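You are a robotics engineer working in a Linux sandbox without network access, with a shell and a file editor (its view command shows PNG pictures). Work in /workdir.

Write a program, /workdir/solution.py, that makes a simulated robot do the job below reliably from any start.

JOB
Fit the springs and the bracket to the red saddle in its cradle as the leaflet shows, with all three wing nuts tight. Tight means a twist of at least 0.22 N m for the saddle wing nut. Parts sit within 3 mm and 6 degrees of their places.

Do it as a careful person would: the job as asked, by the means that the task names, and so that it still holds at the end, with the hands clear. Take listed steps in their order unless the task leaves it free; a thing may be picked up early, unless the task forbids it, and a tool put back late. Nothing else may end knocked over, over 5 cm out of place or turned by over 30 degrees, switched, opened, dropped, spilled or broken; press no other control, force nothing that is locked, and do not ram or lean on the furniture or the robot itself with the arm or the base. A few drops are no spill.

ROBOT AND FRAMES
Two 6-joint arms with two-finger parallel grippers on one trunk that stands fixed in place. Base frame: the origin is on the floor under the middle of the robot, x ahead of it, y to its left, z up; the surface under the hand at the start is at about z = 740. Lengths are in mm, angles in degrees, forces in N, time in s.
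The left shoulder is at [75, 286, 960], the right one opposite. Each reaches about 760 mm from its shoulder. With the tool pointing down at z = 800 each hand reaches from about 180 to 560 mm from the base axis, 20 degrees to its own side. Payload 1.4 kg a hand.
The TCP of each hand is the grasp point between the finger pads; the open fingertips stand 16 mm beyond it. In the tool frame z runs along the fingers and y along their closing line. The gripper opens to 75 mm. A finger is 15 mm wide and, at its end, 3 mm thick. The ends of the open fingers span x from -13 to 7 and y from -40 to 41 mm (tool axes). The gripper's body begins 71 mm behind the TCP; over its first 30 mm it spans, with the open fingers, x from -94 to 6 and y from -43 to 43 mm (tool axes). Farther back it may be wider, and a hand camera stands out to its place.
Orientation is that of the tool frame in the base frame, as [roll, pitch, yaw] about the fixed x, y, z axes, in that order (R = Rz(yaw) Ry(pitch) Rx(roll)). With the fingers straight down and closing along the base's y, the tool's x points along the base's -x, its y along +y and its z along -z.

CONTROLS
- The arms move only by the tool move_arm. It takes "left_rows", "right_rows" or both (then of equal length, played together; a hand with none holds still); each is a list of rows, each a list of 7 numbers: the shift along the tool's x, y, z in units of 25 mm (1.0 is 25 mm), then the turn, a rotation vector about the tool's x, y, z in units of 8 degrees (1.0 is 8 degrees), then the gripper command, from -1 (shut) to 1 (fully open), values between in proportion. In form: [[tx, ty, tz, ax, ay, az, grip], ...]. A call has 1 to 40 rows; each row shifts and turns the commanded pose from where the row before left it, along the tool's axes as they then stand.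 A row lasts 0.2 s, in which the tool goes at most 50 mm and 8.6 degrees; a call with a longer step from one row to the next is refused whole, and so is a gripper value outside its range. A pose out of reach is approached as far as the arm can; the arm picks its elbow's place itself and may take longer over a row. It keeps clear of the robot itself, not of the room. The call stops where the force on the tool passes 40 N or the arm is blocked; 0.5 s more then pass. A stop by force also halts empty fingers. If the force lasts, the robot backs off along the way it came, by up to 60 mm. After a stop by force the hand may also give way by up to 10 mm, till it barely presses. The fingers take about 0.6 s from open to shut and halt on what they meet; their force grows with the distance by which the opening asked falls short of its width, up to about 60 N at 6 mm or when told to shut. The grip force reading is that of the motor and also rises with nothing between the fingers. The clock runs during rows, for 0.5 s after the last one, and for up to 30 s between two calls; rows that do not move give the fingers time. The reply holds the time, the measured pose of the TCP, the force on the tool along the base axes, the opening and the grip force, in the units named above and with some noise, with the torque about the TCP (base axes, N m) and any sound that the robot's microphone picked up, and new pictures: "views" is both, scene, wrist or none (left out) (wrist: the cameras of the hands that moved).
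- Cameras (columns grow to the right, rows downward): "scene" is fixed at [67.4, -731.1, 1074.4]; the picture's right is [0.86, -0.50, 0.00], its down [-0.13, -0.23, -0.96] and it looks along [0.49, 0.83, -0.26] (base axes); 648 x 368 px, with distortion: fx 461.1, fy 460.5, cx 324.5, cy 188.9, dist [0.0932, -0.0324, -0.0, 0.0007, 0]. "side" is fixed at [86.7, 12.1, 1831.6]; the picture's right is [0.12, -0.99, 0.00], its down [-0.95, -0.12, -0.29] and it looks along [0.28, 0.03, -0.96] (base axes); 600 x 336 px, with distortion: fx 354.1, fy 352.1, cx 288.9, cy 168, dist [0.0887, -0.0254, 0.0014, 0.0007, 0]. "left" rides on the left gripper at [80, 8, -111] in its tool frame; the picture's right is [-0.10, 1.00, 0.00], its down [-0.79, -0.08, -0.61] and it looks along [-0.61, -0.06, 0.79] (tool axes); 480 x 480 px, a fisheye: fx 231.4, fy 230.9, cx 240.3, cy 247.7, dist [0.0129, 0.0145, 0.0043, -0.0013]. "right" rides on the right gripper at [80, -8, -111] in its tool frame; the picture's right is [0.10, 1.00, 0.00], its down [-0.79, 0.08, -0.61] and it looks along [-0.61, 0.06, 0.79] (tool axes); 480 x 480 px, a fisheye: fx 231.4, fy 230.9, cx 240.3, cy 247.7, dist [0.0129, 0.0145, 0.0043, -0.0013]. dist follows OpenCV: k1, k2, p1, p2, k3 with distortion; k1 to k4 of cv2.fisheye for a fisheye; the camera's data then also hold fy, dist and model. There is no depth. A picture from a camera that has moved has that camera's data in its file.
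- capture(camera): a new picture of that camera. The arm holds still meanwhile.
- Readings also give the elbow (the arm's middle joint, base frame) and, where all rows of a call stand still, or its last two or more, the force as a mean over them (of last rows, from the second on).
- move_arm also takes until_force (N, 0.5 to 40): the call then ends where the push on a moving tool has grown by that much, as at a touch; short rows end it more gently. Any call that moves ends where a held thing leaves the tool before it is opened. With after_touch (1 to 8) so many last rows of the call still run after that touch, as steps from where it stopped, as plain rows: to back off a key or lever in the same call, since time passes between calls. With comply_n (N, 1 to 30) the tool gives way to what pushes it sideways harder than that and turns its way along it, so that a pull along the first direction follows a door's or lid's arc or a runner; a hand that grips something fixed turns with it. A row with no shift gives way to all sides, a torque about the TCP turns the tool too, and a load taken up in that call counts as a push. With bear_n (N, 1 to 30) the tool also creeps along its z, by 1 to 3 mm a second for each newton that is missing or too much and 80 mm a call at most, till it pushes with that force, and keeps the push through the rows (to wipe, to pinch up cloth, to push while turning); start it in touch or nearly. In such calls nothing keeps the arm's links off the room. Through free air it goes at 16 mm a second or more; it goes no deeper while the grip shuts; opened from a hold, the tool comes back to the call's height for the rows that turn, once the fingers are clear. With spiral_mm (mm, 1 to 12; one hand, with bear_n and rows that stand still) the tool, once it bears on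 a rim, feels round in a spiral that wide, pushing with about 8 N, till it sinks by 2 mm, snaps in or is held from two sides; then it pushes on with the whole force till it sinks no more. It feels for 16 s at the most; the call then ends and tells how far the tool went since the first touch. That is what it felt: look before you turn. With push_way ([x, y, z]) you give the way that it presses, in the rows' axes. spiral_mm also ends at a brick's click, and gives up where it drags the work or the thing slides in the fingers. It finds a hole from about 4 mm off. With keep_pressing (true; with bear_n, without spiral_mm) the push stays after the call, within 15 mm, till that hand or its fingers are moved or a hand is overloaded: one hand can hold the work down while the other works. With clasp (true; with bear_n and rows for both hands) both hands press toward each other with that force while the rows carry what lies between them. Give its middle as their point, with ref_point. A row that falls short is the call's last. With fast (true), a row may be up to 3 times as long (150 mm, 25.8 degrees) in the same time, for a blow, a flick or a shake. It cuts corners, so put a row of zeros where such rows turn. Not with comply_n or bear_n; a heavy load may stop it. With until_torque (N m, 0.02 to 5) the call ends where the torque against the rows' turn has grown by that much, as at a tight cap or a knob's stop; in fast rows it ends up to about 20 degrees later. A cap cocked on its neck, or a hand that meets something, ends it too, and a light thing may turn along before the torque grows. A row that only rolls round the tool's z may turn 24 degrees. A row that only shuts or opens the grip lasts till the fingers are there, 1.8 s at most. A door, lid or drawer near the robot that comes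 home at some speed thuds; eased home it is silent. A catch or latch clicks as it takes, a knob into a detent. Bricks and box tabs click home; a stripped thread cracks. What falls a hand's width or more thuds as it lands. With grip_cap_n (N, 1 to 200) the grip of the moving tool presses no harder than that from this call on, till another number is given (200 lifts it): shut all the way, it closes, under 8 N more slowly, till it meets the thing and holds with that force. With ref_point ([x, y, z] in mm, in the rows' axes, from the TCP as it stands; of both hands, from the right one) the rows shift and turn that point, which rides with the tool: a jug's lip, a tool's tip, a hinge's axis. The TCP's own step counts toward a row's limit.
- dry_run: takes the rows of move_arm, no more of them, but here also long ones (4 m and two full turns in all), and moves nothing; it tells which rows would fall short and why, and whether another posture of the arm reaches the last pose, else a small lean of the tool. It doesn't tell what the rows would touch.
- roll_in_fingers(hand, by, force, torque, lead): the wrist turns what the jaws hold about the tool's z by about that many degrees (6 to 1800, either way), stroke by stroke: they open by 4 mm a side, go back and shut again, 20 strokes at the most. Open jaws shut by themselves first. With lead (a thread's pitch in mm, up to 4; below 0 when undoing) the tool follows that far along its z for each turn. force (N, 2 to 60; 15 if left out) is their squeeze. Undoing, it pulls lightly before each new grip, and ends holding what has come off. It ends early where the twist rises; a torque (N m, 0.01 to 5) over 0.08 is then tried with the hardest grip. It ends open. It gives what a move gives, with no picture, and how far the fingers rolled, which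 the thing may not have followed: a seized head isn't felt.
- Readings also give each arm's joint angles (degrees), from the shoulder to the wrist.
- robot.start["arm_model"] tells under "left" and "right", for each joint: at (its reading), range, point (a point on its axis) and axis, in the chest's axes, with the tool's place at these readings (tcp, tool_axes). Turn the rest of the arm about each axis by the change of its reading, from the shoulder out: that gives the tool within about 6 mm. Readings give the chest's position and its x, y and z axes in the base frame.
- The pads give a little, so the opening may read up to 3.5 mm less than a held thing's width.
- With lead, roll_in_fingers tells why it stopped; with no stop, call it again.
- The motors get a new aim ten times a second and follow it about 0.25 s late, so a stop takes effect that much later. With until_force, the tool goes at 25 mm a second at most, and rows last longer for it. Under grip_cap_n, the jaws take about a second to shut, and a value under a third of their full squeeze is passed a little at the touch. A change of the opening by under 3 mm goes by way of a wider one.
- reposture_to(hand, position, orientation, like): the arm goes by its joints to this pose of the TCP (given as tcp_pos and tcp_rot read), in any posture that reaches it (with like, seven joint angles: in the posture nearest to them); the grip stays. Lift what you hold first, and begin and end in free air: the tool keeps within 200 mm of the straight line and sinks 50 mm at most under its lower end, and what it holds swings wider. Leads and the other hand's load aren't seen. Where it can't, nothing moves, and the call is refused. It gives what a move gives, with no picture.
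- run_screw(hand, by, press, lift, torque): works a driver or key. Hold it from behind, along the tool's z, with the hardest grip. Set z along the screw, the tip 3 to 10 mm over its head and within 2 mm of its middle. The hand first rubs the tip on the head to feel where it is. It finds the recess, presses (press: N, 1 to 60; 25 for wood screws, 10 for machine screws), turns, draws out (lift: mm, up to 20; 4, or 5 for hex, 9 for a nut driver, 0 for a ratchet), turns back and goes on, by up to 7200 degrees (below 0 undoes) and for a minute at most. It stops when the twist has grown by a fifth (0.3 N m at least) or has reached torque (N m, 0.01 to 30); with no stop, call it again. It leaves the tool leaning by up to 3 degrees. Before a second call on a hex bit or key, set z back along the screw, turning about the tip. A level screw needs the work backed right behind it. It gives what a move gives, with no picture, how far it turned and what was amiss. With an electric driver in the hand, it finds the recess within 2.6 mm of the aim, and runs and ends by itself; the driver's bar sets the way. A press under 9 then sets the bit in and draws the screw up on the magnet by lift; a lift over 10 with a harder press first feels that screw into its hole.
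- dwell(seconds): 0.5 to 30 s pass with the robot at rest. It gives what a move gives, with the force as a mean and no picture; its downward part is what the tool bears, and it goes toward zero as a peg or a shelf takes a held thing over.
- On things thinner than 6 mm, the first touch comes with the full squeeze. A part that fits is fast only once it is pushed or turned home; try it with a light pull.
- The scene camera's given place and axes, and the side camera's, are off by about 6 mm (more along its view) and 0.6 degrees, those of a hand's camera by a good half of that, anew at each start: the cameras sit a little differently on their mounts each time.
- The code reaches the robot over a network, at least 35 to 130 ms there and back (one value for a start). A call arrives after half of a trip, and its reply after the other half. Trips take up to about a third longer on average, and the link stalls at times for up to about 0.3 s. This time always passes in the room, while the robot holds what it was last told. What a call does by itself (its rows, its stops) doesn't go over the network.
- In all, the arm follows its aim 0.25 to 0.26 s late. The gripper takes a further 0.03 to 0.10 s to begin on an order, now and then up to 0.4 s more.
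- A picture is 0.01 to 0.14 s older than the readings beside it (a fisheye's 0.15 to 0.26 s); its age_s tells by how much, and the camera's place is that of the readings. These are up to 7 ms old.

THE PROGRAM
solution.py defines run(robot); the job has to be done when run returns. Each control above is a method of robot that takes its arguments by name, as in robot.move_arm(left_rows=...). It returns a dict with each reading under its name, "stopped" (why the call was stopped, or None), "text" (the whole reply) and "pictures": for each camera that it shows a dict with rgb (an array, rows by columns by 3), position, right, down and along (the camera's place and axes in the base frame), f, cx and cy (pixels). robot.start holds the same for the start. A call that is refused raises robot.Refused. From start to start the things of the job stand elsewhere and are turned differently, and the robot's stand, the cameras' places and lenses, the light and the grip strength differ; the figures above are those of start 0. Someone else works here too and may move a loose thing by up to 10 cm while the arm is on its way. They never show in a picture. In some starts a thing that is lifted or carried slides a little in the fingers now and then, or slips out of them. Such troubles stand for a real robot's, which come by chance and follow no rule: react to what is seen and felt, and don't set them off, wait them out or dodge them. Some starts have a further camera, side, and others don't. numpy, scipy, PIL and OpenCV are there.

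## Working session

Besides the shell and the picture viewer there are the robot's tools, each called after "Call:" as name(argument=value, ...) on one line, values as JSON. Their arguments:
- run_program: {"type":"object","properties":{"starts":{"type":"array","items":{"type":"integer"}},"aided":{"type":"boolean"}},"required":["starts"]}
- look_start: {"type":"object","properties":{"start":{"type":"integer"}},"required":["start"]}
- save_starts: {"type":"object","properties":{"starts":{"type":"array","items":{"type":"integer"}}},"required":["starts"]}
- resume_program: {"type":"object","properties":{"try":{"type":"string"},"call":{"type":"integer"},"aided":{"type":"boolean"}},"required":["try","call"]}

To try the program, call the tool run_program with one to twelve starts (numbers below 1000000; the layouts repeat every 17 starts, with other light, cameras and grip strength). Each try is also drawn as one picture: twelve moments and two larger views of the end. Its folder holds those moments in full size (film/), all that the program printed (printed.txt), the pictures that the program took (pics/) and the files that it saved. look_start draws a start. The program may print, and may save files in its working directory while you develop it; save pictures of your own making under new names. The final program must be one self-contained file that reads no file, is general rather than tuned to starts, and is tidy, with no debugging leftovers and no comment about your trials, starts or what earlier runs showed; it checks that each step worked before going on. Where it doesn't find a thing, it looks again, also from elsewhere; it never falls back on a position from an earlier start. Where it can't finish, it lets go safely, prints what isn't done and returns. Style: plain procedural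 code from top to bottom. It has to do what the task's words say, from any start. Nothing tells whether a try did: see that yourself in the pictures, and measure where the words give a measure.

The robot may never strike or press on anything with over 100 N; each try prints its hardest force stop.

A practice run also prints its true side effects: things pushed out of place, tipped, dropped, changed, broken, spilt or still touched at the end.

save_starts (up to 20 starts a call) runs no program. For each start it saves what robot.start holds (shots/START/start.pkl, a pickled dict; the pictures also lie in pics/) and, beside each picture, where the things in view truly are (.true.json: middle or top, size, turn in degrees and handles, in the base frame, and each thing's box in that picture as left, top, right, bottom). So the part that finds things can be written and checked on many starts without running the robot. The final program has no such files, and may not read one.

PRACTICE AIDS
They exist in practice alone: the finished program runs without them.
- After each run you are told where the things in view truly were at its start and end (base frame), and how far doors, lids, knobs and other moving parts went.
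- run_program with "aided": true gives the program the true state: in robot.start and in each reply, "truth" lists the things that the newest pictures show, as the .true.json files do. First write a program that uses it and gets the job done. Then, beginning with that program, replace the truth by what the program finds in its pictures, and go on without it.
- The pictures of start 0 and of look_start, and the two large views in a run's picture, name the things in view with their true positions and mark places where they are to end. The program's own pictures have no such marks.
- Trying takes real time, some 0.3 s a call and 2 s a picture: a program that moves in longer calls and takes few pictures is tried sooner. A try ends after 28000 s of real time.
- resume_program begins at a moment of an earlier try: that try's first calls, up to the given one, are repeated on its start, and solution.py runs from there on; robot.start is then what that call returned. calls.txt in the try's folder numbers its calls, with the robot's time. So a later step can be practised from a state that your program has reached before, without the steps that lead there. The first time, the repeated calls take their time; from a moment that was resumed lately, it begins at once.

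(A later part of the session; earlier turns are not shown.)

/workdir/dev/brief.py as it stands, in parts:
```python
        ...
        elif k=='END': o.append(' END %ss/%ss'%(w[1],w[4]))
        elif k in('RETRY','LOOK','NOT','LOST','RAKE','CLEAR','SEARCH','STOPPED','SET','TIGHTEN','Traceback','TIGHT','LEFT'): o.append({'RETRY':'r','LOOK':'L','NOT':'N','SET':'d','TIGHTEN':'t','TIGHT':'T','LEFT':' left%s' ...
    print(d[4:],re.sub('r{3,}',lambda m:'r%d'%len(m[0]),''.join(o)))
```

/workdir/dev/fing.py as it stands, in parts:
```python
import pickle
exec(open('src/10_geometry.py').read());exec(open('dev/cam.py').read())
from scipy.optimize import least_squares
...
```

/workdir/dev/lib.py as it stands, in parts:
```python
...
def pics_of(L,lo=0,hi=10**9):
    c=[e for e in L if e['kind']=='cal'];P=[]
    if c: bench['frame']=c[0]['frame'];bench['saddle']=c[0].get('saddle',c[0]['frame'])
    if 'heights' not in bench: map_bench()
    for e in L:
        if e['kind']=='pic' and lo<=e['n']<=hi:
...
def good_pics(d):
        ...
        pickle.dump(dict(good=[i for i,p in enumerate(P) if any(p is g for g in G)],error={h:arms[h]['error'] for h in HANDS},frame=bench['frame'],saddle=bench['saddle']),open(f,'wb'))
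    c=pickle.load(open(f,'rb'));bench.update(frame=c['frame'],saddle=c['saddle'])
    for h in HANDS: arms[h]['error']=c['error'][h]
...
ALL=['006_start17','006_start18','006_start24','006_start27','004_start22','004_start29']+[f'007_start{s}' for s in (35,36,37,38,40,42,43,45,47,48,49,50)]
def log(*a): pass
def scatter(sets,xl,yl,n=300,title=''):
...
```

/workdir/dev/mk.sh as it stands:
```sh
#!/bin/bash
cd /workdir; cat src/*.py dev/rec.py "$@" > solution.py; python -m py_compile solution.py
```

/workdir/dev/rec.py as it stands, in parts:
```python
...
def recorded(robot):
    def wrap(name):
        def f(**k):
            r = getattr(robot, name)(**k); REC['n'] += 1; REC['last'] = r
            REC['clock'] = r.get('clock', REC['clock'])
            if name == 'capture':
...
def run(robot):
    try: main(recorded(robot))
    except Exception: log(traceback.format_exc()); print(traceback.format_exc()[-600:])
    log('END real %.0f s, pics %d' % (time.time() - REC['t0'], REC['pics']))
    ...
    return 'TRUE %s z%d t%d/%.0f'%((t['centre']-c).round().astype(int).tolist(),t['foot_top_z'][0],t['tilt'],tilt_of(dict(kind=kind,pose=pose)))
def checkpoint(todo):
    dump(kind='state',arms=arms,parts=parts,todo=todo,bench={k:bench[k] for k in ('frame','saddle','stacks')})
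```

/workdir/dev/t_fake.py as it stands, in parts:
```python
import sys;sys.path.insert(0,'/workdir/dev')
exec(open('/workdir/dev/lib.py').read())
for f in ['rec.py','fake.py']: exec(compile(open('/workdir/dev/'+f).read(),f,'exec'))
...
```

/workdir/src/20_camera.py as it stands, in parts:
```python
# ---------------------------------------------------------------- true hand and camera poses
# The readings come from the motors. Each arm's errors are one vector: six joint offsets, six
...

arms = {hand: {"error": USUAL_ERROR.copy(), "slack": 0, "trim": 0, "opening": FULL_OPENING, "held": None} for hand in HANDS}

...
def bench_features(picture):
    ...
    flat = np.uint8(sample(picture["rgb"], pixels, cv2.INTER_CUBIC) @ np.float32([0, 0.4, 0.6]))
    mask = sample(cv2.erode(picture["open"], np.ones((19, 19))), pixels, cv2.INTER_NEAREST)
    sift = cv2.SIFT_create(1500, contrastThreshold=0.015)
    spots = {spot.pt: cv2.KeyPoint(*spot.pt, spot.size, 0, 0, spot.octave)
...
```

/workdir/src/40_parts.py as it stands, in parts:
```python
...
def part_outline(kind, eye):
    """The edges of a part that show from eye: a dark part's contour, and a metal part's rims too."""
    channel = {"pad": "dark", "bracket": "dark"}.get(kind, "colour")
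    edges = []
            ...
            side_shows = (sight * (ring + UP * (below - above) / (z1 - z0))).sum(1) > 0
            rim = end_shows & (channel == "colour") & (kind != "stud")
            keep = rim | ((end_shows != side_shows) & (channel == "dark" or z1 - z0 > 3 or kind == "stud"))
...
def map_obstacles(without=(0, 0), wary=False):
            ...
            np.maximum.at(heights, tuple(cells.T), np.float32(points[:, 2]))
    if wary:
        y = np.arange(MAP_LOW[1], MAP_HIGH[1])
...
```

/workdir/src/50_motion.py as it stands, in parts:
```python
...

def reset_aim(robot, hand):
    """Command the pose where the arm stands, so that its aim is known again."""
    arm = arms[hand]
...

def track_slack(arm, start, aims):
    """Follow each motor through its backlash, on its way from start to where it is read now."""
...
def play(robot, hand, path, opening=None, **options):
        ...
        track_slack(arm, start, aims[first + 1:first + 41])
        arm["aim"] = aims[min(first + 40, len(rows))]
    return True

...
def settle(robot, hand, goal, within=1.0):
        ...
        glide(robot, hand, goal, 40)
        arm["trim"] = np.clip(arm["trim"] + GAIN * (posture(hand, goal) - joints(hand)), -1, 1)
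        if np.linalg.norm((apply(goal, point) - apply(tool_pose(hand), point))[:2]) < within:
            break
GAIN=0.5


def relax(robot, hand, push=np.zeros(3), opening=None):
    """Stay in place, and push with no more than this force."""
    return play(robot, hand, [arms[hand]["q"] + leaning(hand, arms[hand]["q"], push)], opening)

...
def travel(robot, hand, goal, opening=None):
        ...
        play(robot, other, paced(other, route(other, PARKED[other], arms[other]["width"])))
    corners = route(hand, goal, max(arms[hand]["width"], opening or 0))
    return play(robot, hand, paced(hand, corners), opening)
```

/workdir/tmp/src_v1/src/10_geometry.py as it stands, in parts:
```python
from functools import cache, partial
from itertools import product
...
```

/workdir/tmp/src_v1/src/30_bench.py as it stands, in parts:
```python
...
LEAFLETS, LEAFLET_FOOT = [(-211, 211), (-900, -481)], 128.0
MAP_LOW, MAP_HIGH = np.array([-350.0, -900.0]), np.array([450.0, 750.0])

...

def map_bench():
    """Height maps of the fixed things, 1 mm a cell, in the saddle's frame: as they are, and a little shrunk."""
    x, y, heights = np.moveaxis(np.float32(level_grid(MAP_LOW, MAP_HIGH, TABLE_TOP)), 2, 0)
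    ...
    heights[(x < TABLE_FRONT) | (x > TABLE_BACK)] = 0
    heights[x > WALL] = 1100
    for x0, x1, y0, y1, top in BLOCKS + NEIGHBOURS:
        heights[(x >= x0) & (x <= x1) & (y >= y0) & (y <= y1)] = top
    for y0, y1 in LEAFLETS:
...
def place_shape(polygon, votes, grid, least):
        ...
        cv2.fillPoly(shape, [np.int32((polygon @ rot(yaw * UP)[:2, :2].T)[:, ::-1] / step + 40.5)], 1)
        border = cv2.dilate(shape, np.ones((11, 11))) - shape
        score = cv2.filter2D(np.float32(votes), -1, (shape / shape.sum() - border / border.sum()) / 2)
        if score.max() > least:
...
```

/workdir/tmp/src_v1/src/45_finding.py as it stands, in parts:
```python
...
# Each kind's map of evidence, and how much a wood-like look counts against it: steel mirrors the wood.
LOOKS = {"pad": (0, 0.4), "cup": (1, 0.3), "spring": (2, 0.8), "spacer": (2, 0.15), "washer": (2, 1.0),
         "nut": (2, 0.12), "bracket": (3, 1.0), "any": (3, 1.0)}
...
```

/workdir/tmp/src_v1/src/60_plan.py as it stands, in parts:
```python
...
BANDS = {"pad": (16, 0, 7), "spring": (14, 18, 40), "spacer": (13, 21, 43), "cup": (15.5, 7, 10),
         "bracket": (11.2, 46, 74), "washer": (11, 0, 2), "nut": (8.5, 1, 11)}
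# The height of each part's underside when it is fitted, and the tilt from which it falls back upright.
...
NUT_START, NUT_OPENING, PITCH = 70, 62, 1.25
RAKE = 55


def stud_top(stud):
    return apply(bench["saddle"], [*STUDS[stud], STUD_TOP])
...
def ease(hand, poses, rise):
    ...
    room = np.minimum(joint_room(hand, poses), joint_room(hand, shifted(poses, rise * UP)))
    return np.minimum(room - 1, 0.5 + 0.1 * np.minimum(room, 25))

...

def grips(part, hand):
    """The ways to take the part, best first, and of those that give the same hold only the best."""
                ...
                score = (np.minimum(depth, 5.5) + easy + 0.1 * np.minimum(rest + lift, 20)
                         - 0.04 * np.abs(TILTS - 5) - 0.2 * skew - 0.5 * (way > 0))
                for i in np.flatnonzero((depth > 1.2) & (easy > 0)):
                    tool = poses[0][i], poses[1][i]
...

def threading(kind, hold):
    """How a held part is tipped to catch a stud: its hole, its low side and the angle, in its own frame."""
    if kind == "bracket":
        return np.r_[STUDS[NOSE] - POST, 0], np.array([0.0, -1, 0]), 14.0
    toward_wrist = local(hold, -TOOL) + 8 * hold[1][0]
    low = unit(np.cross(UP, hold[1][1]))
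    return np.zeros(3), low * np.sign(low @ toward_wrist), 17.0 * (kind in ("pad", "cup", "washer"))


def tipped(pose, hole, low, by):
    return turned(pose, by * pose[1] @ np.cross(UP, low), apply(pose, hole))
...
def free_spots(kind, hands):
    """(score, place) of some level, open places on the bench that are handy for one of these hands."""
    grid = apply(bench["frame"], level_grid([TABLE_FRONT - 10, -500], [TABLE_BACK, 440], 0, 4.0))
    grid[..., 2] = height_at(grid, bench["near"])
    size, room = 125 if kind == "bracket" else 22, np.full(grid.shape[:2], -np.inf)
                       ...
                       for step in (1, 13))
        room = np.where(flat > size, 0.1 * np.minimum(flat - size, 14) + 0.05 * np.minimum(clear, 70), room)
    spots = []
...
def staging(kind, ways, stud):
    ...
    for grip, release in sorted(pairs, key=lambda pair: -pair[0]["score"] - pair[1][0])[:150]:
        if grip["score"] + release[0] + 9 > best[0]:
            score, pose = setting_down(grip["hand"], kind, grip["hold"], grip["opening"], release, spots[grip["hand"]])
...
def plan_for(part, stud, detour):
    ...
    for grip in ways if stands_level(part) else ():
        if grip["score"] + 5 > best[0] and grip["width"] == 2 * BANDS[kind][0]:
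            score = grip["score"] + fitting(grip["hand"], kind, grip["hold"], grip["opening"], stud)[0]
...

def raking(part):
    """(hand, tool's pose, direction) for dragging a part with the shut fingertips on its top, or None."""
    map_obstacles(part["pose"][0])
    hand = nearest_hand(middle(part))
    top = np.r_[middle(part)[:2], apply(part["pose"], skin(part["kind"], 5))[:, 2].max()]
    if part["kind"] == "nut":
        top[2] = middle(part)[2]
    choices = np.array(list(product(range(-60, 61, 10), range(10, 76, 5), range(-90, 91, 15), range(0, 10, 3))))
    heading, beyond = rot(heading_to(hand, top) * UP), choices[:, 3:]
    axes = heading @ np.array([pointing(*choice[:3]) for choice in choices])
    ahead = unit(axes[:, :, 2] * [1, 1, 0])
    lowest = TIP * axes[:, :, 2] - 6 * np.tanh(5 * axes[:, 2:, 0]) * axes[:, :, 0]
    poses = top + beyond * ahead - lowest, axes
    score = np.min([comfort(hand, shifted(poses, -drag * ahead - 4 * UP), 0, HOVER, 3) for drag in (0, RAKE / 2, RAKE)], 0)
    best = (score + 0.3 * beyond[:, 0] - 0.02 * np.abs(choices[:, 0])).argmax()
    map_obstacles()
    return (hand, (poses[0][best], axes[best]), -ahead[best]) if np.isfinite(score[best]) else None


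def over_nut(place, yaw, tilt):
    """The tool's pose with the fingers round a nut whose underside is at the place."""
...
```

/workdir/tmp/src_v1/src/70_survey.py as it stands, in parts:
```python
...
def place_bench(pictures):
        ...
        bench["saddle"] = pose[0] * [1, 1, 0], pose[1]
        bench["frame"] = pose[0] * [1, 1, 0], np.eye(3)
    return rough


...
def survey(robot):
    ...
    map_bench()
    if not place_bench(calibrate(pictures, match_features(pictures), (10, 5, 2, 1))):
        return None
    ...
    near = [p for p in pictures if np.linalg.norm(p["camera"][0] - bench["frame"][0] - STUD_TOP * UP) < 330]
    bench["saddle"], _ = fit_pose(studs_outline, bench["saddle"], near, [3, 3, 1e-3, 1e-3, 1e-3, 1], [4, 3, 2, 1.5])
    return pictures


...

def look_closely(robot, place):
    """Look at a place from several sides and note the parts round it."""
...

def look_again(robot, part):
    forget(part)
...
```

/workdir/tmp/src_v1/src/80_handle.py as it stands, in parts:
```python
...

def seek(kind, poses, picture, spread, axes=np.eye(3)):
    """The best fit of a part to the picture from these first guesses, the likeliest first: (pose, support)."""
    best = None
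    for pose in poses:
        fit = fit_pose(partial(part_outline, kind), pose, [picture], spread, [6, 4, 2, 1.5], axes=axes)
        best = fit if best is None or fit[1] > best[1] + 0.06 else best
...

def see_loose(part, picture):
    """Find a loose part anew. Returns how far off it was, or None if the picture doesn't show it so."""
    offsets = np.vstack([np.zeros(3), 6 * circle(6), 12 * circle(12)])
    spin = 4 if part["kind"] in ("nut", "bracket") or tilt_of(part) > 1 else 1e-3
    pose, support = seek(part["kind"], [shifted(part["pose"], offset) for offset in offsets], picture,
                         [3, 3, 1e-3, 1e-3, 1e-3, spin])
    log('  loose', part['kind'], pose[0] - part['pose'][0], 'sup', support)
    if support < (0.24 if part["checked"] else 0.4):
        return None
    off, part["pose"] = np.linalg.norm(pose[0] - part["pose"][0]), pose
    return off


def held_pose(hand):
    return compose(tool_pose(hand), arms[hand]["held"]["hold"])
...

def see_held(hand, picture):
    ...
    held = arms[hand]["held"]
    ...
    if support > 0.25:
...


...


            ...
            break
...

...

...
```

View /workdir/tmp/a.png

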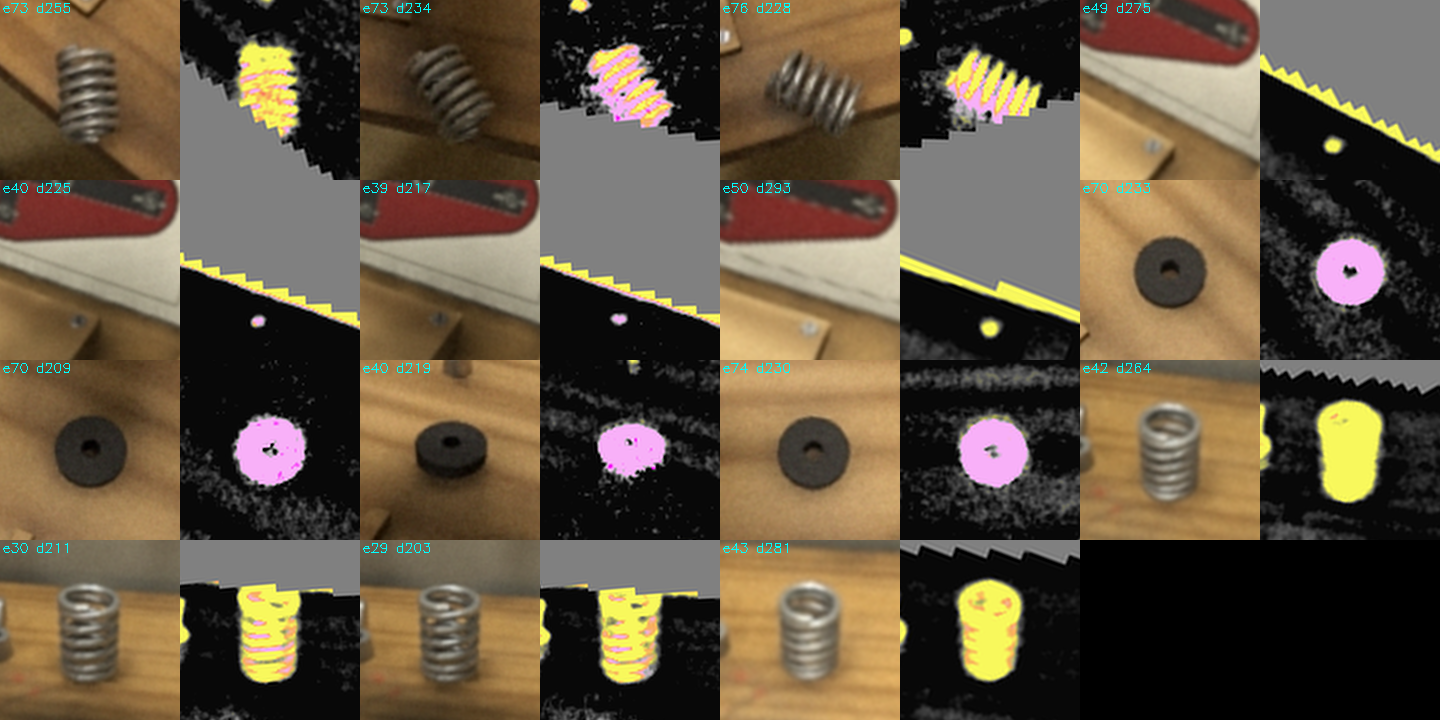

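```bash
cd /workdir; cat >> dev/sub.py <<'E'
def cut(f,a,b,new):
    s=open(f).read();i=s.index(a);j=s.index(b,i+1) if b else len(s);open(f,'w').write(s[:i]+new+s[j:])
E
python - <<'E'
import sys;sys.path.insert(0,'dev')
from sub import sub,cut
# bench
sub('src/30_bench.py','MAP_LOW, MAP_HIGH =','''# The front edge and the top of the plate that the arms stand on, in the robot's frame.
PLINTH_FRONT, PLINTH_TOP = 143.0, 895.0
MAP_LOW, MAP_HIGH =''')
sub('src/30_bench.py','np.array([-350.0, -900.0])','np.array([-480.0, -900.0])')
sub('src/30_bench.py','''    heights[x > WALL] = 1100
''','''    heights[x > WALL] = 1100
    heights[x + bench["frame"][0][0] < PLINTH_FRONT] = PLINTH_TOP
''')
sub('src/70_survey.py','''        bench["frame"] = pose[0] * [1, 1, 0], np.eye(3)
''','''        bench["frame"] = pose[0] * [1, 1, 0], np.eye(3)
        map_bench()
''')
sub('src/70_survey.py','''    map_bench()
    if not place_bench(calibrate(pictures, match''','''    if not place_bench(calibrate(pictures, match''')
sub('src/70_survey.py','''[4, 3, 2, 1.5])
    return pictures''','''[4, 3, 2, 1.5])
    bench["rest"] = bench["saddle"]
    return pictures''')
sub('src/40_parts.py','channel = {"pad": "dark", "bracket": "dark"}.get(kind, "colour")','channel = "dark" if kind == "pad" else "colour"')
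sub('src/40_parts.py','rim = end_shows & (channel == "colour") & (kind != "stud")','rim = end_shows & (kind not in ("pad", "bracket", "stud"))')
sub('src/45_finding.py','"spring": (2, 0.8)','"spring": (3, 0.8)')
sub('src/45_finding.py','np.ones((11, 11)))\n        for z','np.ones((19, 19)))\n        for z')
# motion
sub('src/20_camera.py','"trim": 0,','"trim": 0, "moves": 0,')
cut('src/50_motion.py','def reset_aim','def track_slack','''def set_aim(robot, hand, q):
    """Command this posture outright: rows are relative, so the aim drifts a little with each move."""
    arm = arms[hand]
    position, axes = forward(hand, np.clip(q, JOINT_LOW, JOINT_HIGH))
    arm.update(aim=q, moves=0)
    with suppress(robot.Refused):
        take_readings(robot.reposture_to(hand=hand, position=position.tolist(), like=arm["angles"],
                                         orientation=Rotation.from_matrix(axes).as_euler("xyz", degrees=True).tolist()))
        arm["aim"] = np.clip(q, JOINT_LOW, JOINT_HIGH)


''')
sub('src/10_geometry.py','from functools','from contextlib import suppress\nfrom functools')
sub('src/50_motion.py','            reset_aim(robot, hand)\n','            set_aim(robot, hand, arm["q"])\n')
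sub('src/50_motion.py','''        arm["aim"] = aims[min(first + 40, len(rows))]
''','''        arm.update(aim=aims[min(first + 40, len(rows))], moves=arm["moves"] + 1)
''')
sub('src/50_motion.py','''    corners = route(hand, goal, max(''','''    if arms[hand]["moves"] > 12:
        set_aim(robot, hand, arms[hand]["aim"])
    corners = route(hand, goal, max(''')
sub('src/50_motion.py','GAIN * (','0.5 * (');sub('src/50_motion.py','GAIN=0.5\n','')
sub('src/90_job.py','reset_aim(robot, hand)','set_aim(robot, hand, arms[hand]["q"])')
# plan
sub('src/60_plan.py','"bracket": (11.2, 46, 74)','"bracket": (11.2, 14, 38)')
cut('src/60_plan.py','def threading','def tipped','''def threading(kind, hold):
    """How a held part is tipped to catch a stud: its hole, its low side and the angle, in its own frame."""
    toward_wrist = local(hold, -TOOL) + 8 * hold[1][0]
    low = unit(np.cross(UP, hold[1][1]))
    low = unit(hole_of(kind)) if kind == "bracket" else low * np.sign(low @ toward_wrist)
    return hole_of(kind), low, TIPPING.get(kind, 0)


''')
sub('src/60_plan.py','TILTS =','TIPPING = {"pad": 22, "cup": 22, "washer": 22, "bracket": 15}\nTILTS =')
sub('src/60_plan.py','''    return np.minimum(room - 1, 0.5 + 0.1 * np.minimum(room, 25))''','''    return np.minimum(room - 1, 0.5 + 0.1 * np.minimum(room, 32))''')
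sub('src/60_plan.py','if grip["score"] + 5 > best[0]','if grip["score"] + 5.7 > best[0]')
sub('src/60_plan.py','release[0] + 9 >','release[0] + 9.7 >')
sub('src/60_plan.py','level_grid([TABLE_FRONT - 10, -500], [TABLE_BACK, 440], 0, 4.0))','level_grid([TABLE_FRONT - 10, -500], [TABLE_BACK, 440], 0, 4.0))\n    inland = local(bench["frame"], grid)[..., 0] > TABLE_FRONT + 55')
sub('src/60_plan.py','np.where(flat > size, 0.1','np.where(inland & (flat > size), 0.1')
sub('src/60_plan.py','''                         - 0.04 * np.abs(TILTS - 5) - 0.2 * skew - 0.5 * (way > 0))
''','''                         - 0.04 * np.abs(TILTS - 5) - 0.2 * skew - 0.5 * (way > 0) - 2 * times_failed(poses))
''')
sub('src/60_plan.py','''def grips(part''','''def times_failed(poses):
    """For a stack of tool poses: how often a grip much like it has failed."""
    return sum((np.linalg.norm(poses[0] - position, axis=1) < 12) & ((poses[1] * axes).sum((1, 2)) > 2.85)
               for position, axes in failed_grips)


def grips(part''')
sub('src/60_plan.py','RAKE = 55\n','RAKE = 55\n\nfailed_grips = []\n')
cut('src/60_plan.py','def raking','def over_nut','''def raking(part):
    """(hand, tool's pose, direction) for dragging a part with the shut fingertips over its top, or None."""
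    map_obstacles(part["pose"][0])
    hand, centre, body = nearest_hand(middle(part)), middle(part), apply(part["pose"], skin(part["kind"], 3))
    choices = np.array(list(product(range(-60, 61, 10), range(10, 76, 5), range(-105, 106, 15), range(0, 22, 3))))
    heading, beyond = rot(heading_to(hand, centre) * UP), choices[:, 3:]
    axes = heading @ np.array([pointing(*choice[:3]) for choice in choices])
    ahead = unit(axes[:, :, 2] * [1, 1, 0])
    tips = centre * [1, 1, 0] + beyond * ahead
    behind = ((tips[:, None] - body) * ahead[:, None]).sum(2)
    slope = -axes[:, 2:, 2] / np.linalg.norm(axes[:, :2, 2], axis=1, keepdims=True)
    tips[:, 2] = np.where(behind > -2, body[:, 2] - slope * np.maximum(behind, 0), body[:, 2].min()).max(1) + 3
    poses = tips - TIP * axes[:, :, 2], axes
    score = np.min([comfort(hand, shifted(poses, -drag * ahead - 3 * UP), 0, HOVER, 6) for drag in (0, RAKE / 2, RAKE)], 0)
    best = (score + 0.4 * np.minimum(beyond[:, 0], 15) - 0.02 * np.abs(choices[:, 0]) - times_failed(poses)).argmax()
    map_obstacles()
    return (hand, (poses[0][best], axes[best]), -ahead[best]) if np.isfinite(score[best]) else None


''')
# survey
cut('src/70_survey.py','def look_closely','def look_again','''@cache
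def viewpoints(hand):
    """Tool poses all round the origin, from which the hand's camera sees it, and the camera's places."""
    sights = [rot([aside, up, 0]) @ UP for aside, up in ((0, -15), (0, 5), (-30, -14), (30, -14))]
    poses, eyes = [], []
    for heading, tilt, spin, sight in product(range(0, 360, 20), (20, 35, 50, 63), range(-120, 121, 30), sights):
        axes = pointing(heading, tilt, spin) @ swing(sight, UP)
        for distance in (125, 150, 180, 220, 270, 330):
            eyes.append(-distance * axes @ sight)
            poses.append((eyes[-1] - axes @ MOUNT[hand][0], axes))
    return stack(poses), np.array(eyes)


def look_round(robot, hand, place, count):
    """Pictures of a place from near by, and from as many sides as can be."""
    poses, eyes = viewpoints(hand)
    poses = shifted(poses, place)
    q = inverse(hand, poses)
    choices = np.flatnonzero((joint_room(hand, poses) > 6) & (q[:, 2] > STRETCHED_ELBOW))
    choices = choices[np.minimum(*clearance((poses[0][choices], poses[1][choices]), FULL_OPENING)) > 18]
    lines = place + eyes[choices, None] * np.linspace(0.2, 1, 30)[:, None]
    hidden = (height_at(lines, bench["blocks"]) > lines[..., 2] - 8).any(1)
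    q, eyes = q[choices], eyes[choices]
    cost = np.linalg.norm(eyes, axis=1) + 150 * hidden + np.abs(q[:, 4:]) @ [0.4, 0.15]
    pictures = []
    for _ in range(min(count, len(choices))):
        best = (cost + 0.4 * np.abs(q - arms[hand]["q"]).max(1)).argmin()
        cost += 2.2 * np.maximum(70 - angle(eyes, eyes[best]), 0)
        if travel(robot, hand, posture(hand, (poses[0][choices[best]], poses[1][choices[best]])), FULL_OPENING):
            pictures.append(take_picture(robot, hand))
    return pictures


def look_closely(robot, place):
    """Look at a place from several sides and note the parts round it."""
    log('LOOK', place)
    map_obstacles(wary=True)
    place = np.r_[place[:2], BOARD_TOP + 8]
    note_parts(look_round(robot, nearest_hand(place), place, 4), place)


''')
sub('src/40_parts.py','''    if wary:''','''    bench["blocks"] = cv2.dilate(heights, np.ones((19, 19)))
    if wary:''')
# handle
cut('src/80_handle.py','def see_loose','def held_pose','''def see_loose(part, picture):
    """Touch up a loose part's place. Returns whether the picture shows it there, or a close look just has."""
    spin = 2 if part["kind"] in ("nut", "bracket") else 1e-3
    give = 0.3 if part["kind"] == "spring" else 1.0
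    pose, support = seek(part["kind"], [part["pose"]], [picture], [give, give, 1e-3, 1e-3, 1e-3, spin])
    log('  loose', part['kind'], pose[0] - part['pose'][0], 'sup', support, true_miss(part['kind'], pose))
    seen = support > 0.28 and np.linalg.norm(pose[0] - part["pose"][0]) < 4.5
    if seen:
        part["pose"] = pose
    return seen or part["checked"]


''')
sub('src/80_handle.py','def seek(kind, poses, picture,','def seek(kind, poses, pictures,')
sub('src/80_handle.py','part to the picture from','part to the pictures from')
sub('src/80_handle.py','pose, [picture], spread, [6','pose, pictures, spread, [6')
cut('src/80_handle.py','def see_held','def lose','''def see_held(hand, picture):
    """Measure how the part sits in the fingers, where it may have slid. Returns whether it shows there."""
    held = arms[hand]["held"]
    closing, pose = picture["tool"][1][:, 1], compose(picture["tool"], held["taken"])
    axes = np.c_[unit(np.cross(closing, UP)), closing, UP]
    guesses = [pose] + [shifted(pose, 5 * axes @ way[[0, 2, 1]]) for way in circle(6)]
    guesses += [turned(pose, by * closing, picture["tool"][0]) for by in (-8, 8, -16, 16)]
    pose, support = seek(held["kind"], guesses, [picture], [2, 1, 0.5, 1, 2, 2], axes)
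    hold = compose(invert(picture["tool"]), pose)
    log('  held', held['kind'], 'w', arms[hand]['width'], 'sup', support, hold[0] - held['taken'][0], rotvec(hold[1] @ held['taken'][1].T), true_miss(held['kind'], pose))
    if support > 0.25:
        held["hold"] = hold
    return support > 0.25 and still_held(hand)


def headroom(kind, pose, tool):
    """How far the tool has to rise for the fingers to be well clear of a part."""
    return max(apply(pose, skin(kind, 5))[:, 2].max() - apply(tool, TIP * UP)[2] + 18, HOVER + 5)


def let_go(robot, hand, opening, rise):
    """Open the fingers where they stand and lift them off."""
    relax(robot, hand)
    arms[hand]["held"] = None
    relax(robot, hand, opening=opening)
    glide(robot, hand, shifted(tool_pose(hand), rise * UP))


def reach_down(robot, hand, tool, touch):
    """Lower the open fingers to this pose, if need be till they touch the bench, and shut them."""
    settle(robot, hand, shifted(tool, 15 * UP), 3)
    settle(robot, hand, shifted(tool, 8 * UP), 1.5)
    glide(robot, hand, shifted(tool, -3 * touch * UP), 20)
    if touch:
        follow(robot, hand, [shifted(tool, -3 * UP)], -2 * UP)
    log('  down', tool_pose(hand)[0] - tool[0], arms[hand]['force'], 'trim', arms[hand]['trim'])
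    relax(robot, hand, -1.5 * touch * UP)
    set_fingers(robot, hand, 0)


def take(robot, part, grip):
    """Pick a part up. If that fails, the hand ends empty and the part is looked for again."""
    hand, from_part = grip["hand"], compose(invert(part["pose"]), grip["tool"])
    rise = headroom(part["kind"], part["pose"], grip["tool"])
    if (travel(robot, hand, posture(hand, shifted(grip["tool"], rise * UP)), grip["opening"])
            and see_loose(part, take_picture(robot, hand))):
        tool = compose(part["pose"], from_part)
        tool = tool if joint_room(hand, tool) > 0 else grip["tool"]
        reach_down(robot, hand, tool, grip["touch"])
        log('  shut', arms[hand]['width'], grip['width'], tool_pose(hand)[0] - tool[0], arms[hand]['force'])
        position, axes = compose(invert(tool_pose(hand)), compose(tool, grip["hold"]))
        hold = np.array([position[0], grip["hold"][0][1], position[2]]), axes
        held = arms[hand]["held"] = dict(grip, kind=part["kind"], hold=hold, taken=hold, tool=tool, level=stands_level(part))
        if still_held(hand):
            glide(robot, hand, shifted(tool, HOVER * UP))
            log('  lifted', tool_pose(hand)[0] - tool[0], arms[hand]['force'])
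            if see_held(hand, take_picture(robot, hand)):
                held["taken"] = held["hold"]
                forget(part)
                map_obstacles()
                return True
            if arms[hand]["width"] > 1:
                glide(robot, hand, tool, 20)
        failed_grips.append(tool)
        let_go(robot, hand, max(grip["opening"], arms[hand]["width"] + 6), rise)
    look_again(robot, part)
    return False


''')
sub('src/50_motion.py','leaning(hand, arms[hand]["q"], push)], opening)','leaning(hand, arms[hand]["q"], push)] * 2, opening)')
sub('src/80_handle.py','held["opening"], HOVER + 10)','held["opening"], headroom(kind, part["pose"], tool))')
cut('src/80_handle.py','def rake',None,'''def rake(robot, part, hand, tool, way):
    """Drag a part toward the arm with the shut fingertips."""
    log('RAKE', part['kind'], middle(part), posture(hand, tool), apply(tool, TIP * UP) - middle(part))
    failed_grips.append(tool)
    if travel(robot, hand, posture(hand, shifted(tool, HOVER * UP)), 0):
        settle(robot, hand, shifted(tool, 12 * UP), 2)
        glide(robot, hand, shifted(tool, -3 * UP), 15)
        log('  landed', tool_pose(hand)[0] - tool[0], arms[hand]['force'])
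        follow(robot, hand, straight(shifted(tool, -3 * UP), shifted(tool, RAKE * way - 3 * UP), 25), -UP)
        log('  raked', tool_pose(hand)[0] - tool[0], arms[hand]['force'])
        let_go(robot, hand, 0, HOVER + 10)
    forget(part)
    look_closely(robot, middle(part) + 0.6 * RAKE * way)


''')
cut('src/85_fit.py','def see_saddle','def fit_nut','''def see_saddle(pictures, studs, rim, spread):
    """The saddle's pose, from the ends of these studs and, if so told, its rim; it can shift a little in its cradle."""
    def outline(eye):
        washers = [(points + [*STUDS[stud], SEATS["washer"]], *rest) for stud in studs if bench["stacks"][stud] == SEATS["nut"]
                   for points, *rest in part_outline("washer", eye - [*STUDS[stud], SEATS["washer"]])]
        return saddle_outline(eye)[:rim] + studs_outline(eye, studs) + washers

    across = swing(UP, stud_top(studs[0]) - pictures[0]["camera"][0])
    best = 0.22, bench["rest"]
    for offset in [np.zeros(3), *([] if rim else 3 * circle(6))]:
        pose, support = fit_pose(outline, shifted(bench["rest"], across @ offset), pictures, spread,
                                 [6, 4, 2, 1.5] if rim else [3, 2, 1.5], bench["rest"])
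        best = max(best, (support - 0.025 * np.linalg.norm(pose[0] - bench["rest"][0]), pose), key=lambda fit: fit[0])
    log('  saddle', best[1][0] - bench['rest'][0], rotvec(best[1][1])[2], 'sup', best[0])
    return best[1]


def see_stud(hand, picture, stud):
    """Find the stud anew, as this hand sees it from here past the part that it holds."""
    held = arms[hand]["held"]
    picture = hidden_by(picture, {"kind": held["kind"], "pose": compose(picture["tool"], held["hold"])})
    if held["kind"] == "bracket":
        bench["saddle"] = see_saddle([picture], range(3), True, [1, 1, 0.5, 1e-3, 1e-3, 0.5])
    else:
        bench["saddle"] = see_saddle([picture], [stud], False, [1, 1, 0.6, 1e-3, 1e-3, 1e-3])


def on_stud(hand, stud, axes, rise, slide=0.0, tip=0.0):
    """The tool's pose with the held part's hole so high over the stud's top, slid toward its low
    side, and tipped by this share of its angle."""
    held = arms[hand]["held"]
    hole, low, by = held["threading"]
    level = stud_top(stud) + axes @ (slide * low - hole) + rise * UP, axes
    return holding(hand, tipped(level, hole, low, tip * by))


def hole_offset(hand, stud):
    return apply(tool_pose(hand), working_point(hand)) - stud_top(stud)


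def catch_stud(robot, hand, stud, at, depth, tip=0.0):
    """Land the tipped part on the stud and wiggle it along till the stud meets the low side of its
    hole; then level it and let it sink. Returns whether it went down over the stud."""
    settle(robot, hand, at(11, 3.5, 1), 3)
    settle(robot, hand, at(6, 3.5, 1), 1.2)
    glide(robot, hand, at(-4, 3.5, 1), 15)
    landed, back = max(hole_offset(hand, stud)[2], -3), at(0)[0] - at(0, 1)[0]
    log('  landed', hole_offset(hand, stud) @ np.c_[-back, np.cross(back, UP), UP], arms[hand]['force'], 'trim', arms[hand]['trim'])
    sliding, levelling = np.linspace(0, 1, 13), np.linspace(0, 1, 8)[1:]
    poses = [at(landed - 2, 3.5 * (1 - t), 1) for t in sliding] + [at(landed - 2 - 5 * t, 0, 1 - t * (1 - tip)) for t in levelling]
    pushes = [4 * t * back + 1.5 * np.sin(6 * np.pi * t) * np.cross(UP, back) for t in sliding]
    follow(robot, hand, poses, np.array(pushes + [(4 - 2.5 * t ** 8) * back for t in levelling]) - 1.3 * UP)
    log('  level', hole_offset(hand, stud) @ np.c_[-back, np.cross(back, UP), UP], arms[hand]['force'])
    if np.linalg.norm(hole_offset(hand, stud)[:2]) > 10:
        return False
    glide(robot, hand, shifted(at(-depth, 0, tip), hole_offset(hand, stud) * [0.5, 0.5, 0]), 15, push=-UP)
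    log('  sunk', hole_offset(hand, stud), arms[hand]['force'])
    return hole_offset(hand, stud)[2] < -5.5


def lower_to_seat(robot, hand, stud, home):
    """Take the part down its stud, and rub it to and fro so that it finds its seat."""
    seat = (SEATS[arms[hand]["held"]["kind"]] - STUD_TOP) * UP
    glide(robot, hand, home, 35)
    for force in (1.2, 2.2):
        log('  lowered', hole_offset(hand, stud) - seat, arms[hand]['force'], arms[hand]['width'])
        if hole_offset(hand, stud)[2] < seat[2] + 1.5:
            break
        rubs = np.repeat(np.vstack([force * circle(4)[[0, 2, 1, 3]], np.zeros(3)]), 3, axis=0)
        follow(robot, hand, [home] * len(rubs), rubs - UP)
        log('  rubbed', hole_offset(hand, stud) - seat, arms[hand]['force'], arms[hand]['width'])
    return hole_offset(hand, stud)[2] < 0.4 * seat[2]


def fit_tube(robot, hand, stud, at):
    seat = SEATS["spring"] - STUD_TOP
    settle(robot, hand, at(5), 2)
    settle(robot, hand, at(seat + 20), 3)
    settle(robot, hand, at(seat + 12), 1.2)
    return lower_to_seat(robot, hand, stud, at(seat - 1))


def fit_ring(robot, hand, stud, at):
    if not catch_stud(robot, hand, stud, at, 13):
        return False
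    seat = SEATS[arms[hand]["held"]["kind"]] - STUD_TOP
    return lower_to_seat(robot, hand, stud, shifted(at(seat - 1), hole_offset(hand, stud) * [0.5, 0.5, 0]))


def fit_bracket(robot, hand, stud, at):
    """Catch the nose stud, then swing the bracket about it till the rear holes drop over theirs."""
    seat = SEATS["bracket"] - STUD_TOP
    if not catch_stud(robot, hand, stud, at, -seat, 0.42):
        return False
    offset, back = hole_offset(hand, stud) * [0.5, 0.5, 0], at(0)[0] - at(0, 1)[0]

    def swung(tip, by):
        return turned(shifted(at(seat, 0, tip), offset), by * UP, stud_top(stud))

    for pull, tip in ((1.5, 0.23), (0, 0.17)):
        swings = [swung(tip, 4 * min(1, 0.4 + t / 2) * np.sin(2 * np.pi * t)) for t in np.linspace(0, 2, 33)]
        follow(robot, hand, [swung(0.32, 0)] + swings, pull * back - UP)
        glide(robot, hand, swung(-0.05, 0), 15, push=-UP)
        holes = apply(held_pose(hand), np.c_[STUDS - POST, np.zeros(3)])
        log('  rear', (holes - [stud_top(i) for i in range(3)]).ravel(), arms[hand]['force'], arms[hand]['torque'])
        if holes[:, 2].max() < stud_top(stud)[2] - 7.5:
            return True
    return False


''')
cut('src/85_fit.py','def see_fitted','# ------','''def see_fitted(robot, hand, kind, stud, axes):
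    """Check from two sides that a part sits on its stud as it should, and note it as fitted."""
    place = np.r_[POST if kind == "bracket" else STUDS[stud], STUD_TOP if kind == "nut" else SEATS[kind]]
    part, stacks = {"kind": kind, "pose": (apply(bench["rest"], place), axes), "stud": stud}, list(bench["stacks"])
    parts.append(part)
    for under in range(3) if kind == "bracket" else [stud]:
        bench["stacks"][under] = place[2] + (PLATE_THICKNESS if kind == "bracket" else height_of(kind))
    map_obstacles(wary=True)
    pictures = look_round(robot, hand, np.maximum(middle(part), [-np.inf, -np.inf, 790]), 2)
    fitted = len(pictures) > 0
    if fitted:
        bench["saddle"] = bench["rest"] = see_saddle(pictures, range(3), True, [2, 2, 1e-3, 1e-3, 1e-3, 1])
        seat = apply(bench["rest"], place), axes
        guesses = [seat, shifted(seat, 6 * UP)] + [shifted(seat, 5 * (way + UP)) for way in circle(5)]
        pose, support = seek(kind, guesses, pictures, [3, 3, 3, 3, 3, 5 if kind in ("nut", "bracket") else 1e-3])
        off, tilt = pose[0] - seat[0], angle(pose[1][:, 2], UP)
        fitted = support > 0.22 and np.linalg.norm(off[:2]) < 3.3 and off[2] < 3.6 and tilt < (2 if kind == "bracket" else 6)
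        part["pose"] = seat[0], rot(yaw_of(pose) * UP)
        log('FITTED' if fitted else 'NOT FITTED', kind, stud, off, 'tilt', tilt, 'sup', support, true_miss(kind, pose))
    if not fitted:
        forget(part)
        bench["stacks"] = stacks
    map_obstacles()
    return fitted


def take_back(robot, hand, held, tool, rise):
    """Grip a part again where the fingers let it go. Returns whether it was there."""
    map_obstacles(wary=True)
    if travel(robot, hand, posture(hand, shifted(tool, rise * UP)), held["opening"]):
        reach_down(robot, hand, tool, False)
        arms[hand]["held"] = held
        if still_held(hand):
            return True
        let_go(robot, hand, held["opening"], rise)
    return False


def put_on(robot, hand, stud):
    """Fit the held part on its stud. If that fails, the part ends on the bench and the hand empty."""
    held = arms[hand]["held"]
    kind = held["kind"]
    fit = {"spring": fit_tube, "spacer": fit_tube, "bracket": fit_bracket, "nut": fit_nut}.get(kind, fit_ring)
    map_obstacles(stud_top(stud))
    score, (_, axes) = fitting(hand, kind, held["hold"], held["opening"], stud)
    map_obstacles()
    held["threading"] = threading(kind, held["hold"])
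    log('PUT ON', kind, stud, score, posture(hand, on_stud(hand, stud, axes, 0)))
    ready = np.isfinite(score) and carry(robot, hand, on_stud(hand, stud, axes, 28))
    for aside in np.vstack([np.zeros((2, 3)), 2.5 * circle(4)]) if ready else ():
        tool = on_stud(hand, stud, axes, 17, 0, 1)
        sight = stud_top(stud) - apply(tool, MOUNT[hand][0])
        clear = BANDS[kind][0] + 9 + 15 * np.linalg.norm(sight[:2]) / min(sight[2], -1)
        glide(robot, hand, shifted(tool, max(clear, 0) * unit(sight * [1, 1, 0])), 60)
        picture = take_picture(robot, hand)
        if not see_held(hand, picture):
            break
        see_stud(hand, picture, stud)
        axes = bench["saddle"][1] if kind == "bracket" else axes
        if fit(robot, hand, stud, lambda *place: shifted(on_stud(hand, stud, axes, *place), aside)) or not still_held(hand):
            tool, pose = tool_pose(hand), held_pose(hand)
            rise = max(headroom(kind, pose, tool), STUD_TOP + 18 - apply(tool, TIP * UP)[2])
            let_go(robot, hand, held["opening"], rise)
            if see_fitted(robot, hand, kind, stud, rot(yaw_of(pose) * UP)):
                return True
            if kind == "nut" or not take_back(robot, hand, held, tool, rise):
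                look_closely(robot, stud_top(stud))
                return False
        log('  RETRY')
        relax(robot, hand)
        glide(robot, hand, shifted(tool_pose(hand), (18 - hole_offset(hand, stud)[2]) * UP), 30)
    bench["saddle"] = bench["rest"]
    set_down(robot, hand, stud)
    return False


''')
sub('src/85_fit.py','''    settle(robot, hand, at(5), 0.8)''','''    settle(robot, hand, at(10), 3)
    settle(robot, hand, at(5), 0.8)''')
sub('src/85_fit.py','''    travel(robot, hand, posture(hand, shifted(over_nut(place(), yaw, tilt), HOVER * UP)), NUT_OPENING)
''','''    crank = [over_nut(place() + 17 * rot((wings + 90 - by) * UP)[:, 0] + (11 - by * PITCH / 360) * UP, (least + greatest) / 2, tilt)
             for by in range(0, 5 * 360 + 1, 20)]
    travel(robot, hand, posture(hand, shifted(crank[0], HOVER * UP)), 0)
    settle(robot, hand, crank[0], 2)
    for first in range(0, len(crank) - 1, 30):
        follow(robot, hand, crank[first:first + 31])
        log('  crank', tool_pose(hand)[0] - crank[first + 30][0], arm['force'])
    glide(robot, hand, shifted(crank[-1], HOVER * UP))
    wings, run_down = wings + 60, run_down + 5 * 360 - 60
    travel(robot, hand, posture(hand, shifted(over_nut(place(), yaw, tilt), (HOVER + 5) * UP)), NUT_OPENING)
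''')
sub('src/85_fit.py','''            see_saddle(hand, picture, [])
''','')
sub('src/85_fit.py','45, -45, 90)], picture,','45, -45, 70, -70, 90)], [picture],')
sub('src/85_fit.py','if stroke % 4 == 0 or stroke == 1:','if True:')
cut('src/90_job.py','def main',None,'''def prepare(robot):
    take_readings(robot.start)
    for hand in HANDS:
        set_aim(robot, hand, arms[hand]["q"])
    pictures = survey(robot)
    if pictures:
        dump(kind='cal', error={h: arms[h]['error'] for h in HANDS}, frame=bench['frame'], saddle=bench['saddle'])
        note_parts(pictures)
    return bool(pictures)


def main(robot):
    todo = list(STEPS)
    if prepare(robot):
        checkpoint(todo)
        while todo and fit_part(robot, *todo[0]) and (todo[0][0] != "nut" or tighten(robot, parts[-1])):
            todo.pop(0)
            checkpoint(todo)
        for hand in HANDS:
            travel(robot, hand, PARKED[hand], FULL_OPENING)
    if todo:
        print("Not done:", ", ".join(f"{kind} on stud {stud + 1}" for kind, stud in todo))
    log('LEFT', len(todo))
''')
# dev recorder: caps and resume
sub('dev/rec.py',"""        def f(**k):
""","""        def f(**k):
            if time.time() - REC['t0'] > LIMIT or REC['n'] - REC.get('mark', 0) > STEP_LIMIT: raise TimeoutError('dev cap')
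""")
sub('dev/rec.py',"def log(*a)","LIMIT, STEP_LIMIT, RESUME = 3000, 260, None\ndef log(*a)")
sub('dev/rec.py',"    try: main(recorded(robot))\n","""    if RESUME: resume(*RESUME)
    try: main(recorded(robot))
    except TimeoutError: log('CAP')
""")
cut('dev/rec.py','def checkpoint',None,'''def checkpoint(todo):
    REC['mark']=REC['n']
    dump(kind='state',arms=arms,parts=parts,todo=todo,bench={k:bench[k] for k in ('frame','saddle','rest','stacks')})
def resume(run,n):
    global prepare
    with open(f'/workdir/runs/{run}/log.pkl','rb') as f:
        while True:
            e=pickle.load(f)
            if e['kind']=='state' and e['n']==n: break
    arms.update(e['arms']);parts[:]=e['parts'];STEPS[:]=e['todo'];bench.update(e['bench']);map_bench();map_obstacles();REC['n']=REC['mark']=n
    dump(kind='cal', error={h: arms[h]['error'] for h in HANDS}, frame=bench['frame'], saddle=bench['saddle'])
    prepare=lambda robot:True
''')
sub('dev/lib.py',"""c[0].get('saddle',c[0]['frame'])
    if 'heights' not in bench: map_bench()""","""bench['rest']=c[0].get('saddle',c[0]['frame']);map_bench()""")
sub('dev/lib.py',"    if 'heights' not in bench: map_bench()\n","")
sub('dev/lib.py',"bench.update(frame=c['frame'],saddle=c['saddle'])","bench.update(frame=c['frame'],saddle=c['saddle'],rest=c['saddle']);map_bench()")
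sub('dev/brief.py',"'RETRY','LOOK'","'CAP','RETRY','LOOK'")
E
cat dev/t_fake.py dev/fake.py dev/t_find.py
```

```text
import sys;sys.path.insert(0,'/workdir/dev')
exec(open('/workdir/dev/lib.py').read())
for f in ['rec.py','fake.py']: exec(compile(open('/workdir/dev/'+f).read(),f,'exec'))
os.chdir('/workdir/tmp');[os.path.exists(f) and os.remove(f) for f in ('log.txt','log.pkl')]
D=sys.argv[1] if len(sys.argv)>1 else '007_start42'
PICS=good_pics(D);dump=lambda **k:0
survey=lambda robot:list(PICS)
def seek(kind,poses,*a): return poses[0],.8
_take=take;W={'w':0}
def take(robot,part,grip): W['w']=grip['width']-1;return _take(robot,part,grip)
_look=look_closely
def look_closely(robot,place):
    if 'looked' not in W: _look(robot,place);W['looked']=1
    if 'last' in W: p=W.pop('last');parts.append(dict(p,checked=True));map_obstacles()
def look_again(robot,part): forget(part);W['last']=part;look_closely(robot,middle(part))
_let=let_go
def let_go(robot,hand,*a):
    h=arms[hand]['held']
    if h: W['last']=dict(kind=h['kind'],pose=(np.r_[held_pose(hand)[0][:2],height_at(held_pose(hand)[0])],np.eye(3)),support=.7,rough=0)
    _let(robot,hand,*a)
leaning=lambda *a:np.zeros(6)
FRICTION=FRICTION*0.01
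_fn=fit_nut
def fit_nut(*a): _fn(*a);return True
_tg=tighten
def tighten(robot,nut): _tg(robot,nut);pull_tight(robot,'left',nut['pose'][0]);return True
run(fake_robot())
# crude offline stand-in to catch plain bugs: replays one picture, arm follows its aim exactly
import types
def fake_robot(run='006_start24'):
    L=load(run);shots={e['hand']:e['shot'] for e in L if e['kind']=='pic'}
    st={h:[forward(h,PARKED[h]),75.] for h in HANDS}
    def reply():
        r={'stopped':None,'text':'','clock':0}
        for h in HANDS:
            r.update({h+'_tcp_pos':st[h][0][0],h+'_tcp_rot':Rotation.from_matrix(st[h][0][1]).as_euler('xyz',degrees=True),h+'_gripper_width':max(st[h][1],W['w']),h+'_wrist_force':[0,0,0],h+'_wrist_torque':[0,0,0],h+'_grip_force':0,h+'_joint angles':[0]*7})
        return r
    def move_arm(**k):
        for h in HANDS:
            for row in k.get(h+'_rows',[]):
                row=np.array(row);assert np.isfinite(row).all();st[h]=[compose(st[h][0],(row[:3]*25,rot(row[3:6]*8))),(row[6]+1)*37.5]
        return reply()
    def capture(camera): return {'pictures':{camera:shots[camera]},'truth':[]}
    return types.SimpleNamespace(start=reply(),Refused=KeyError,move_arm=move_arm,capture=capture,dwell=lambda **k:reply(),reposture_to=lambda **k:reply(),dry_run=lambda **k:reply(),roll_in_fingers=lambda **k:reply())
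def fake_survey(robot,run='006_start24'):
    L=load(run);P=pics_of(L,0,59);take_readings(robot.start)
    for a in arms.values(): a['aim']=a['q']
    for p in P: note_truth(p['truth'])
    bench['saddle']=bench['frame'];map_obstacles();return P
import sys;sys.path.insert(0,'dev')
from lib import *
exec(open('dev/aid.py').read())
LAY=pickle.load(open('tmp/layouts.pkl','rb'))
V='-v' in sys.argv
A=[a for a in sys.argv[1:] if a[0]!='-']
for d in (ALL[int(A[0])::2] if A[0] in '01' else A):
    P=good_pics(d);T=[t for t in LAY[int(d.split('start')[1])%17] if 'block' not in t['name']];t0=time.time();DBG.clear();parts.clear()
    note_parts(P);F=list(parts)
    pickle.dump(F,open(f'tmp/parts_{d}.pkl','wb'))
    out=['== %s %.1f s'%(d,time.time()-t0)];used=set();errs=[]
    sh=lambda g:'%s%s t%.0f g%.0f s%.2f'%(g['kind'],middle(g).round().astype(int).tolist(),tilt_of(g),g.get('area',0),g['support'])
    for g in F:
        i=min(range(len(T)),key=lambda i:np.linalg.norm(T[i]['centre']-middle(g)));t=T[i];c=apply(g['pose'],[0,-22.5*(g['kind']=='bracket'),height_of(g['kind'])/2]);e=np.linalg.norm(t['centre']-c)
        tl=tilt_of(g);tl=min(tl,180-tl) if g['kind'] in('spring','spacer','washer') else tl
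        ok=KIND[t['name']][:2]==g['kind'][:2] and e<6 and abs(tl-t['tilt'])<7
        if e<15: used.add(i)
        if e<15 and g['kind'] in('spring','spacer'): out[0]+=' %s:%.3f'%(t['name'][-6:-3],g['rough'])
        if ok: errs.append(g['support'])
        if V or not ok:
            pl=[p for p,k in DBG if isinstance(k,dict) and k['pose'] is g['pose']]
            out.append('  '+sh(g)+(' TRUE %s %s %d'%(KIND[t['name']],t['centre'],t['tilt']) if e<25 else ' FALSE')+' | '+'; '.join('%s t%.0f g%.0f s%.2f'%(k['kind'],tilt_of(k),k['area'],k['support']) for p,k in DBG if pl and p is pl[0] and isinstance(k,dict) and k is not g and e<25))
    out+=['  MISSED %s %s'%(t['name'],t['centre']) for i,t in enumerate(T) if i not in used]
    out[0]+=' min support %.2f'%min(errs)
    print('\n'.join(out),flush=True)
```

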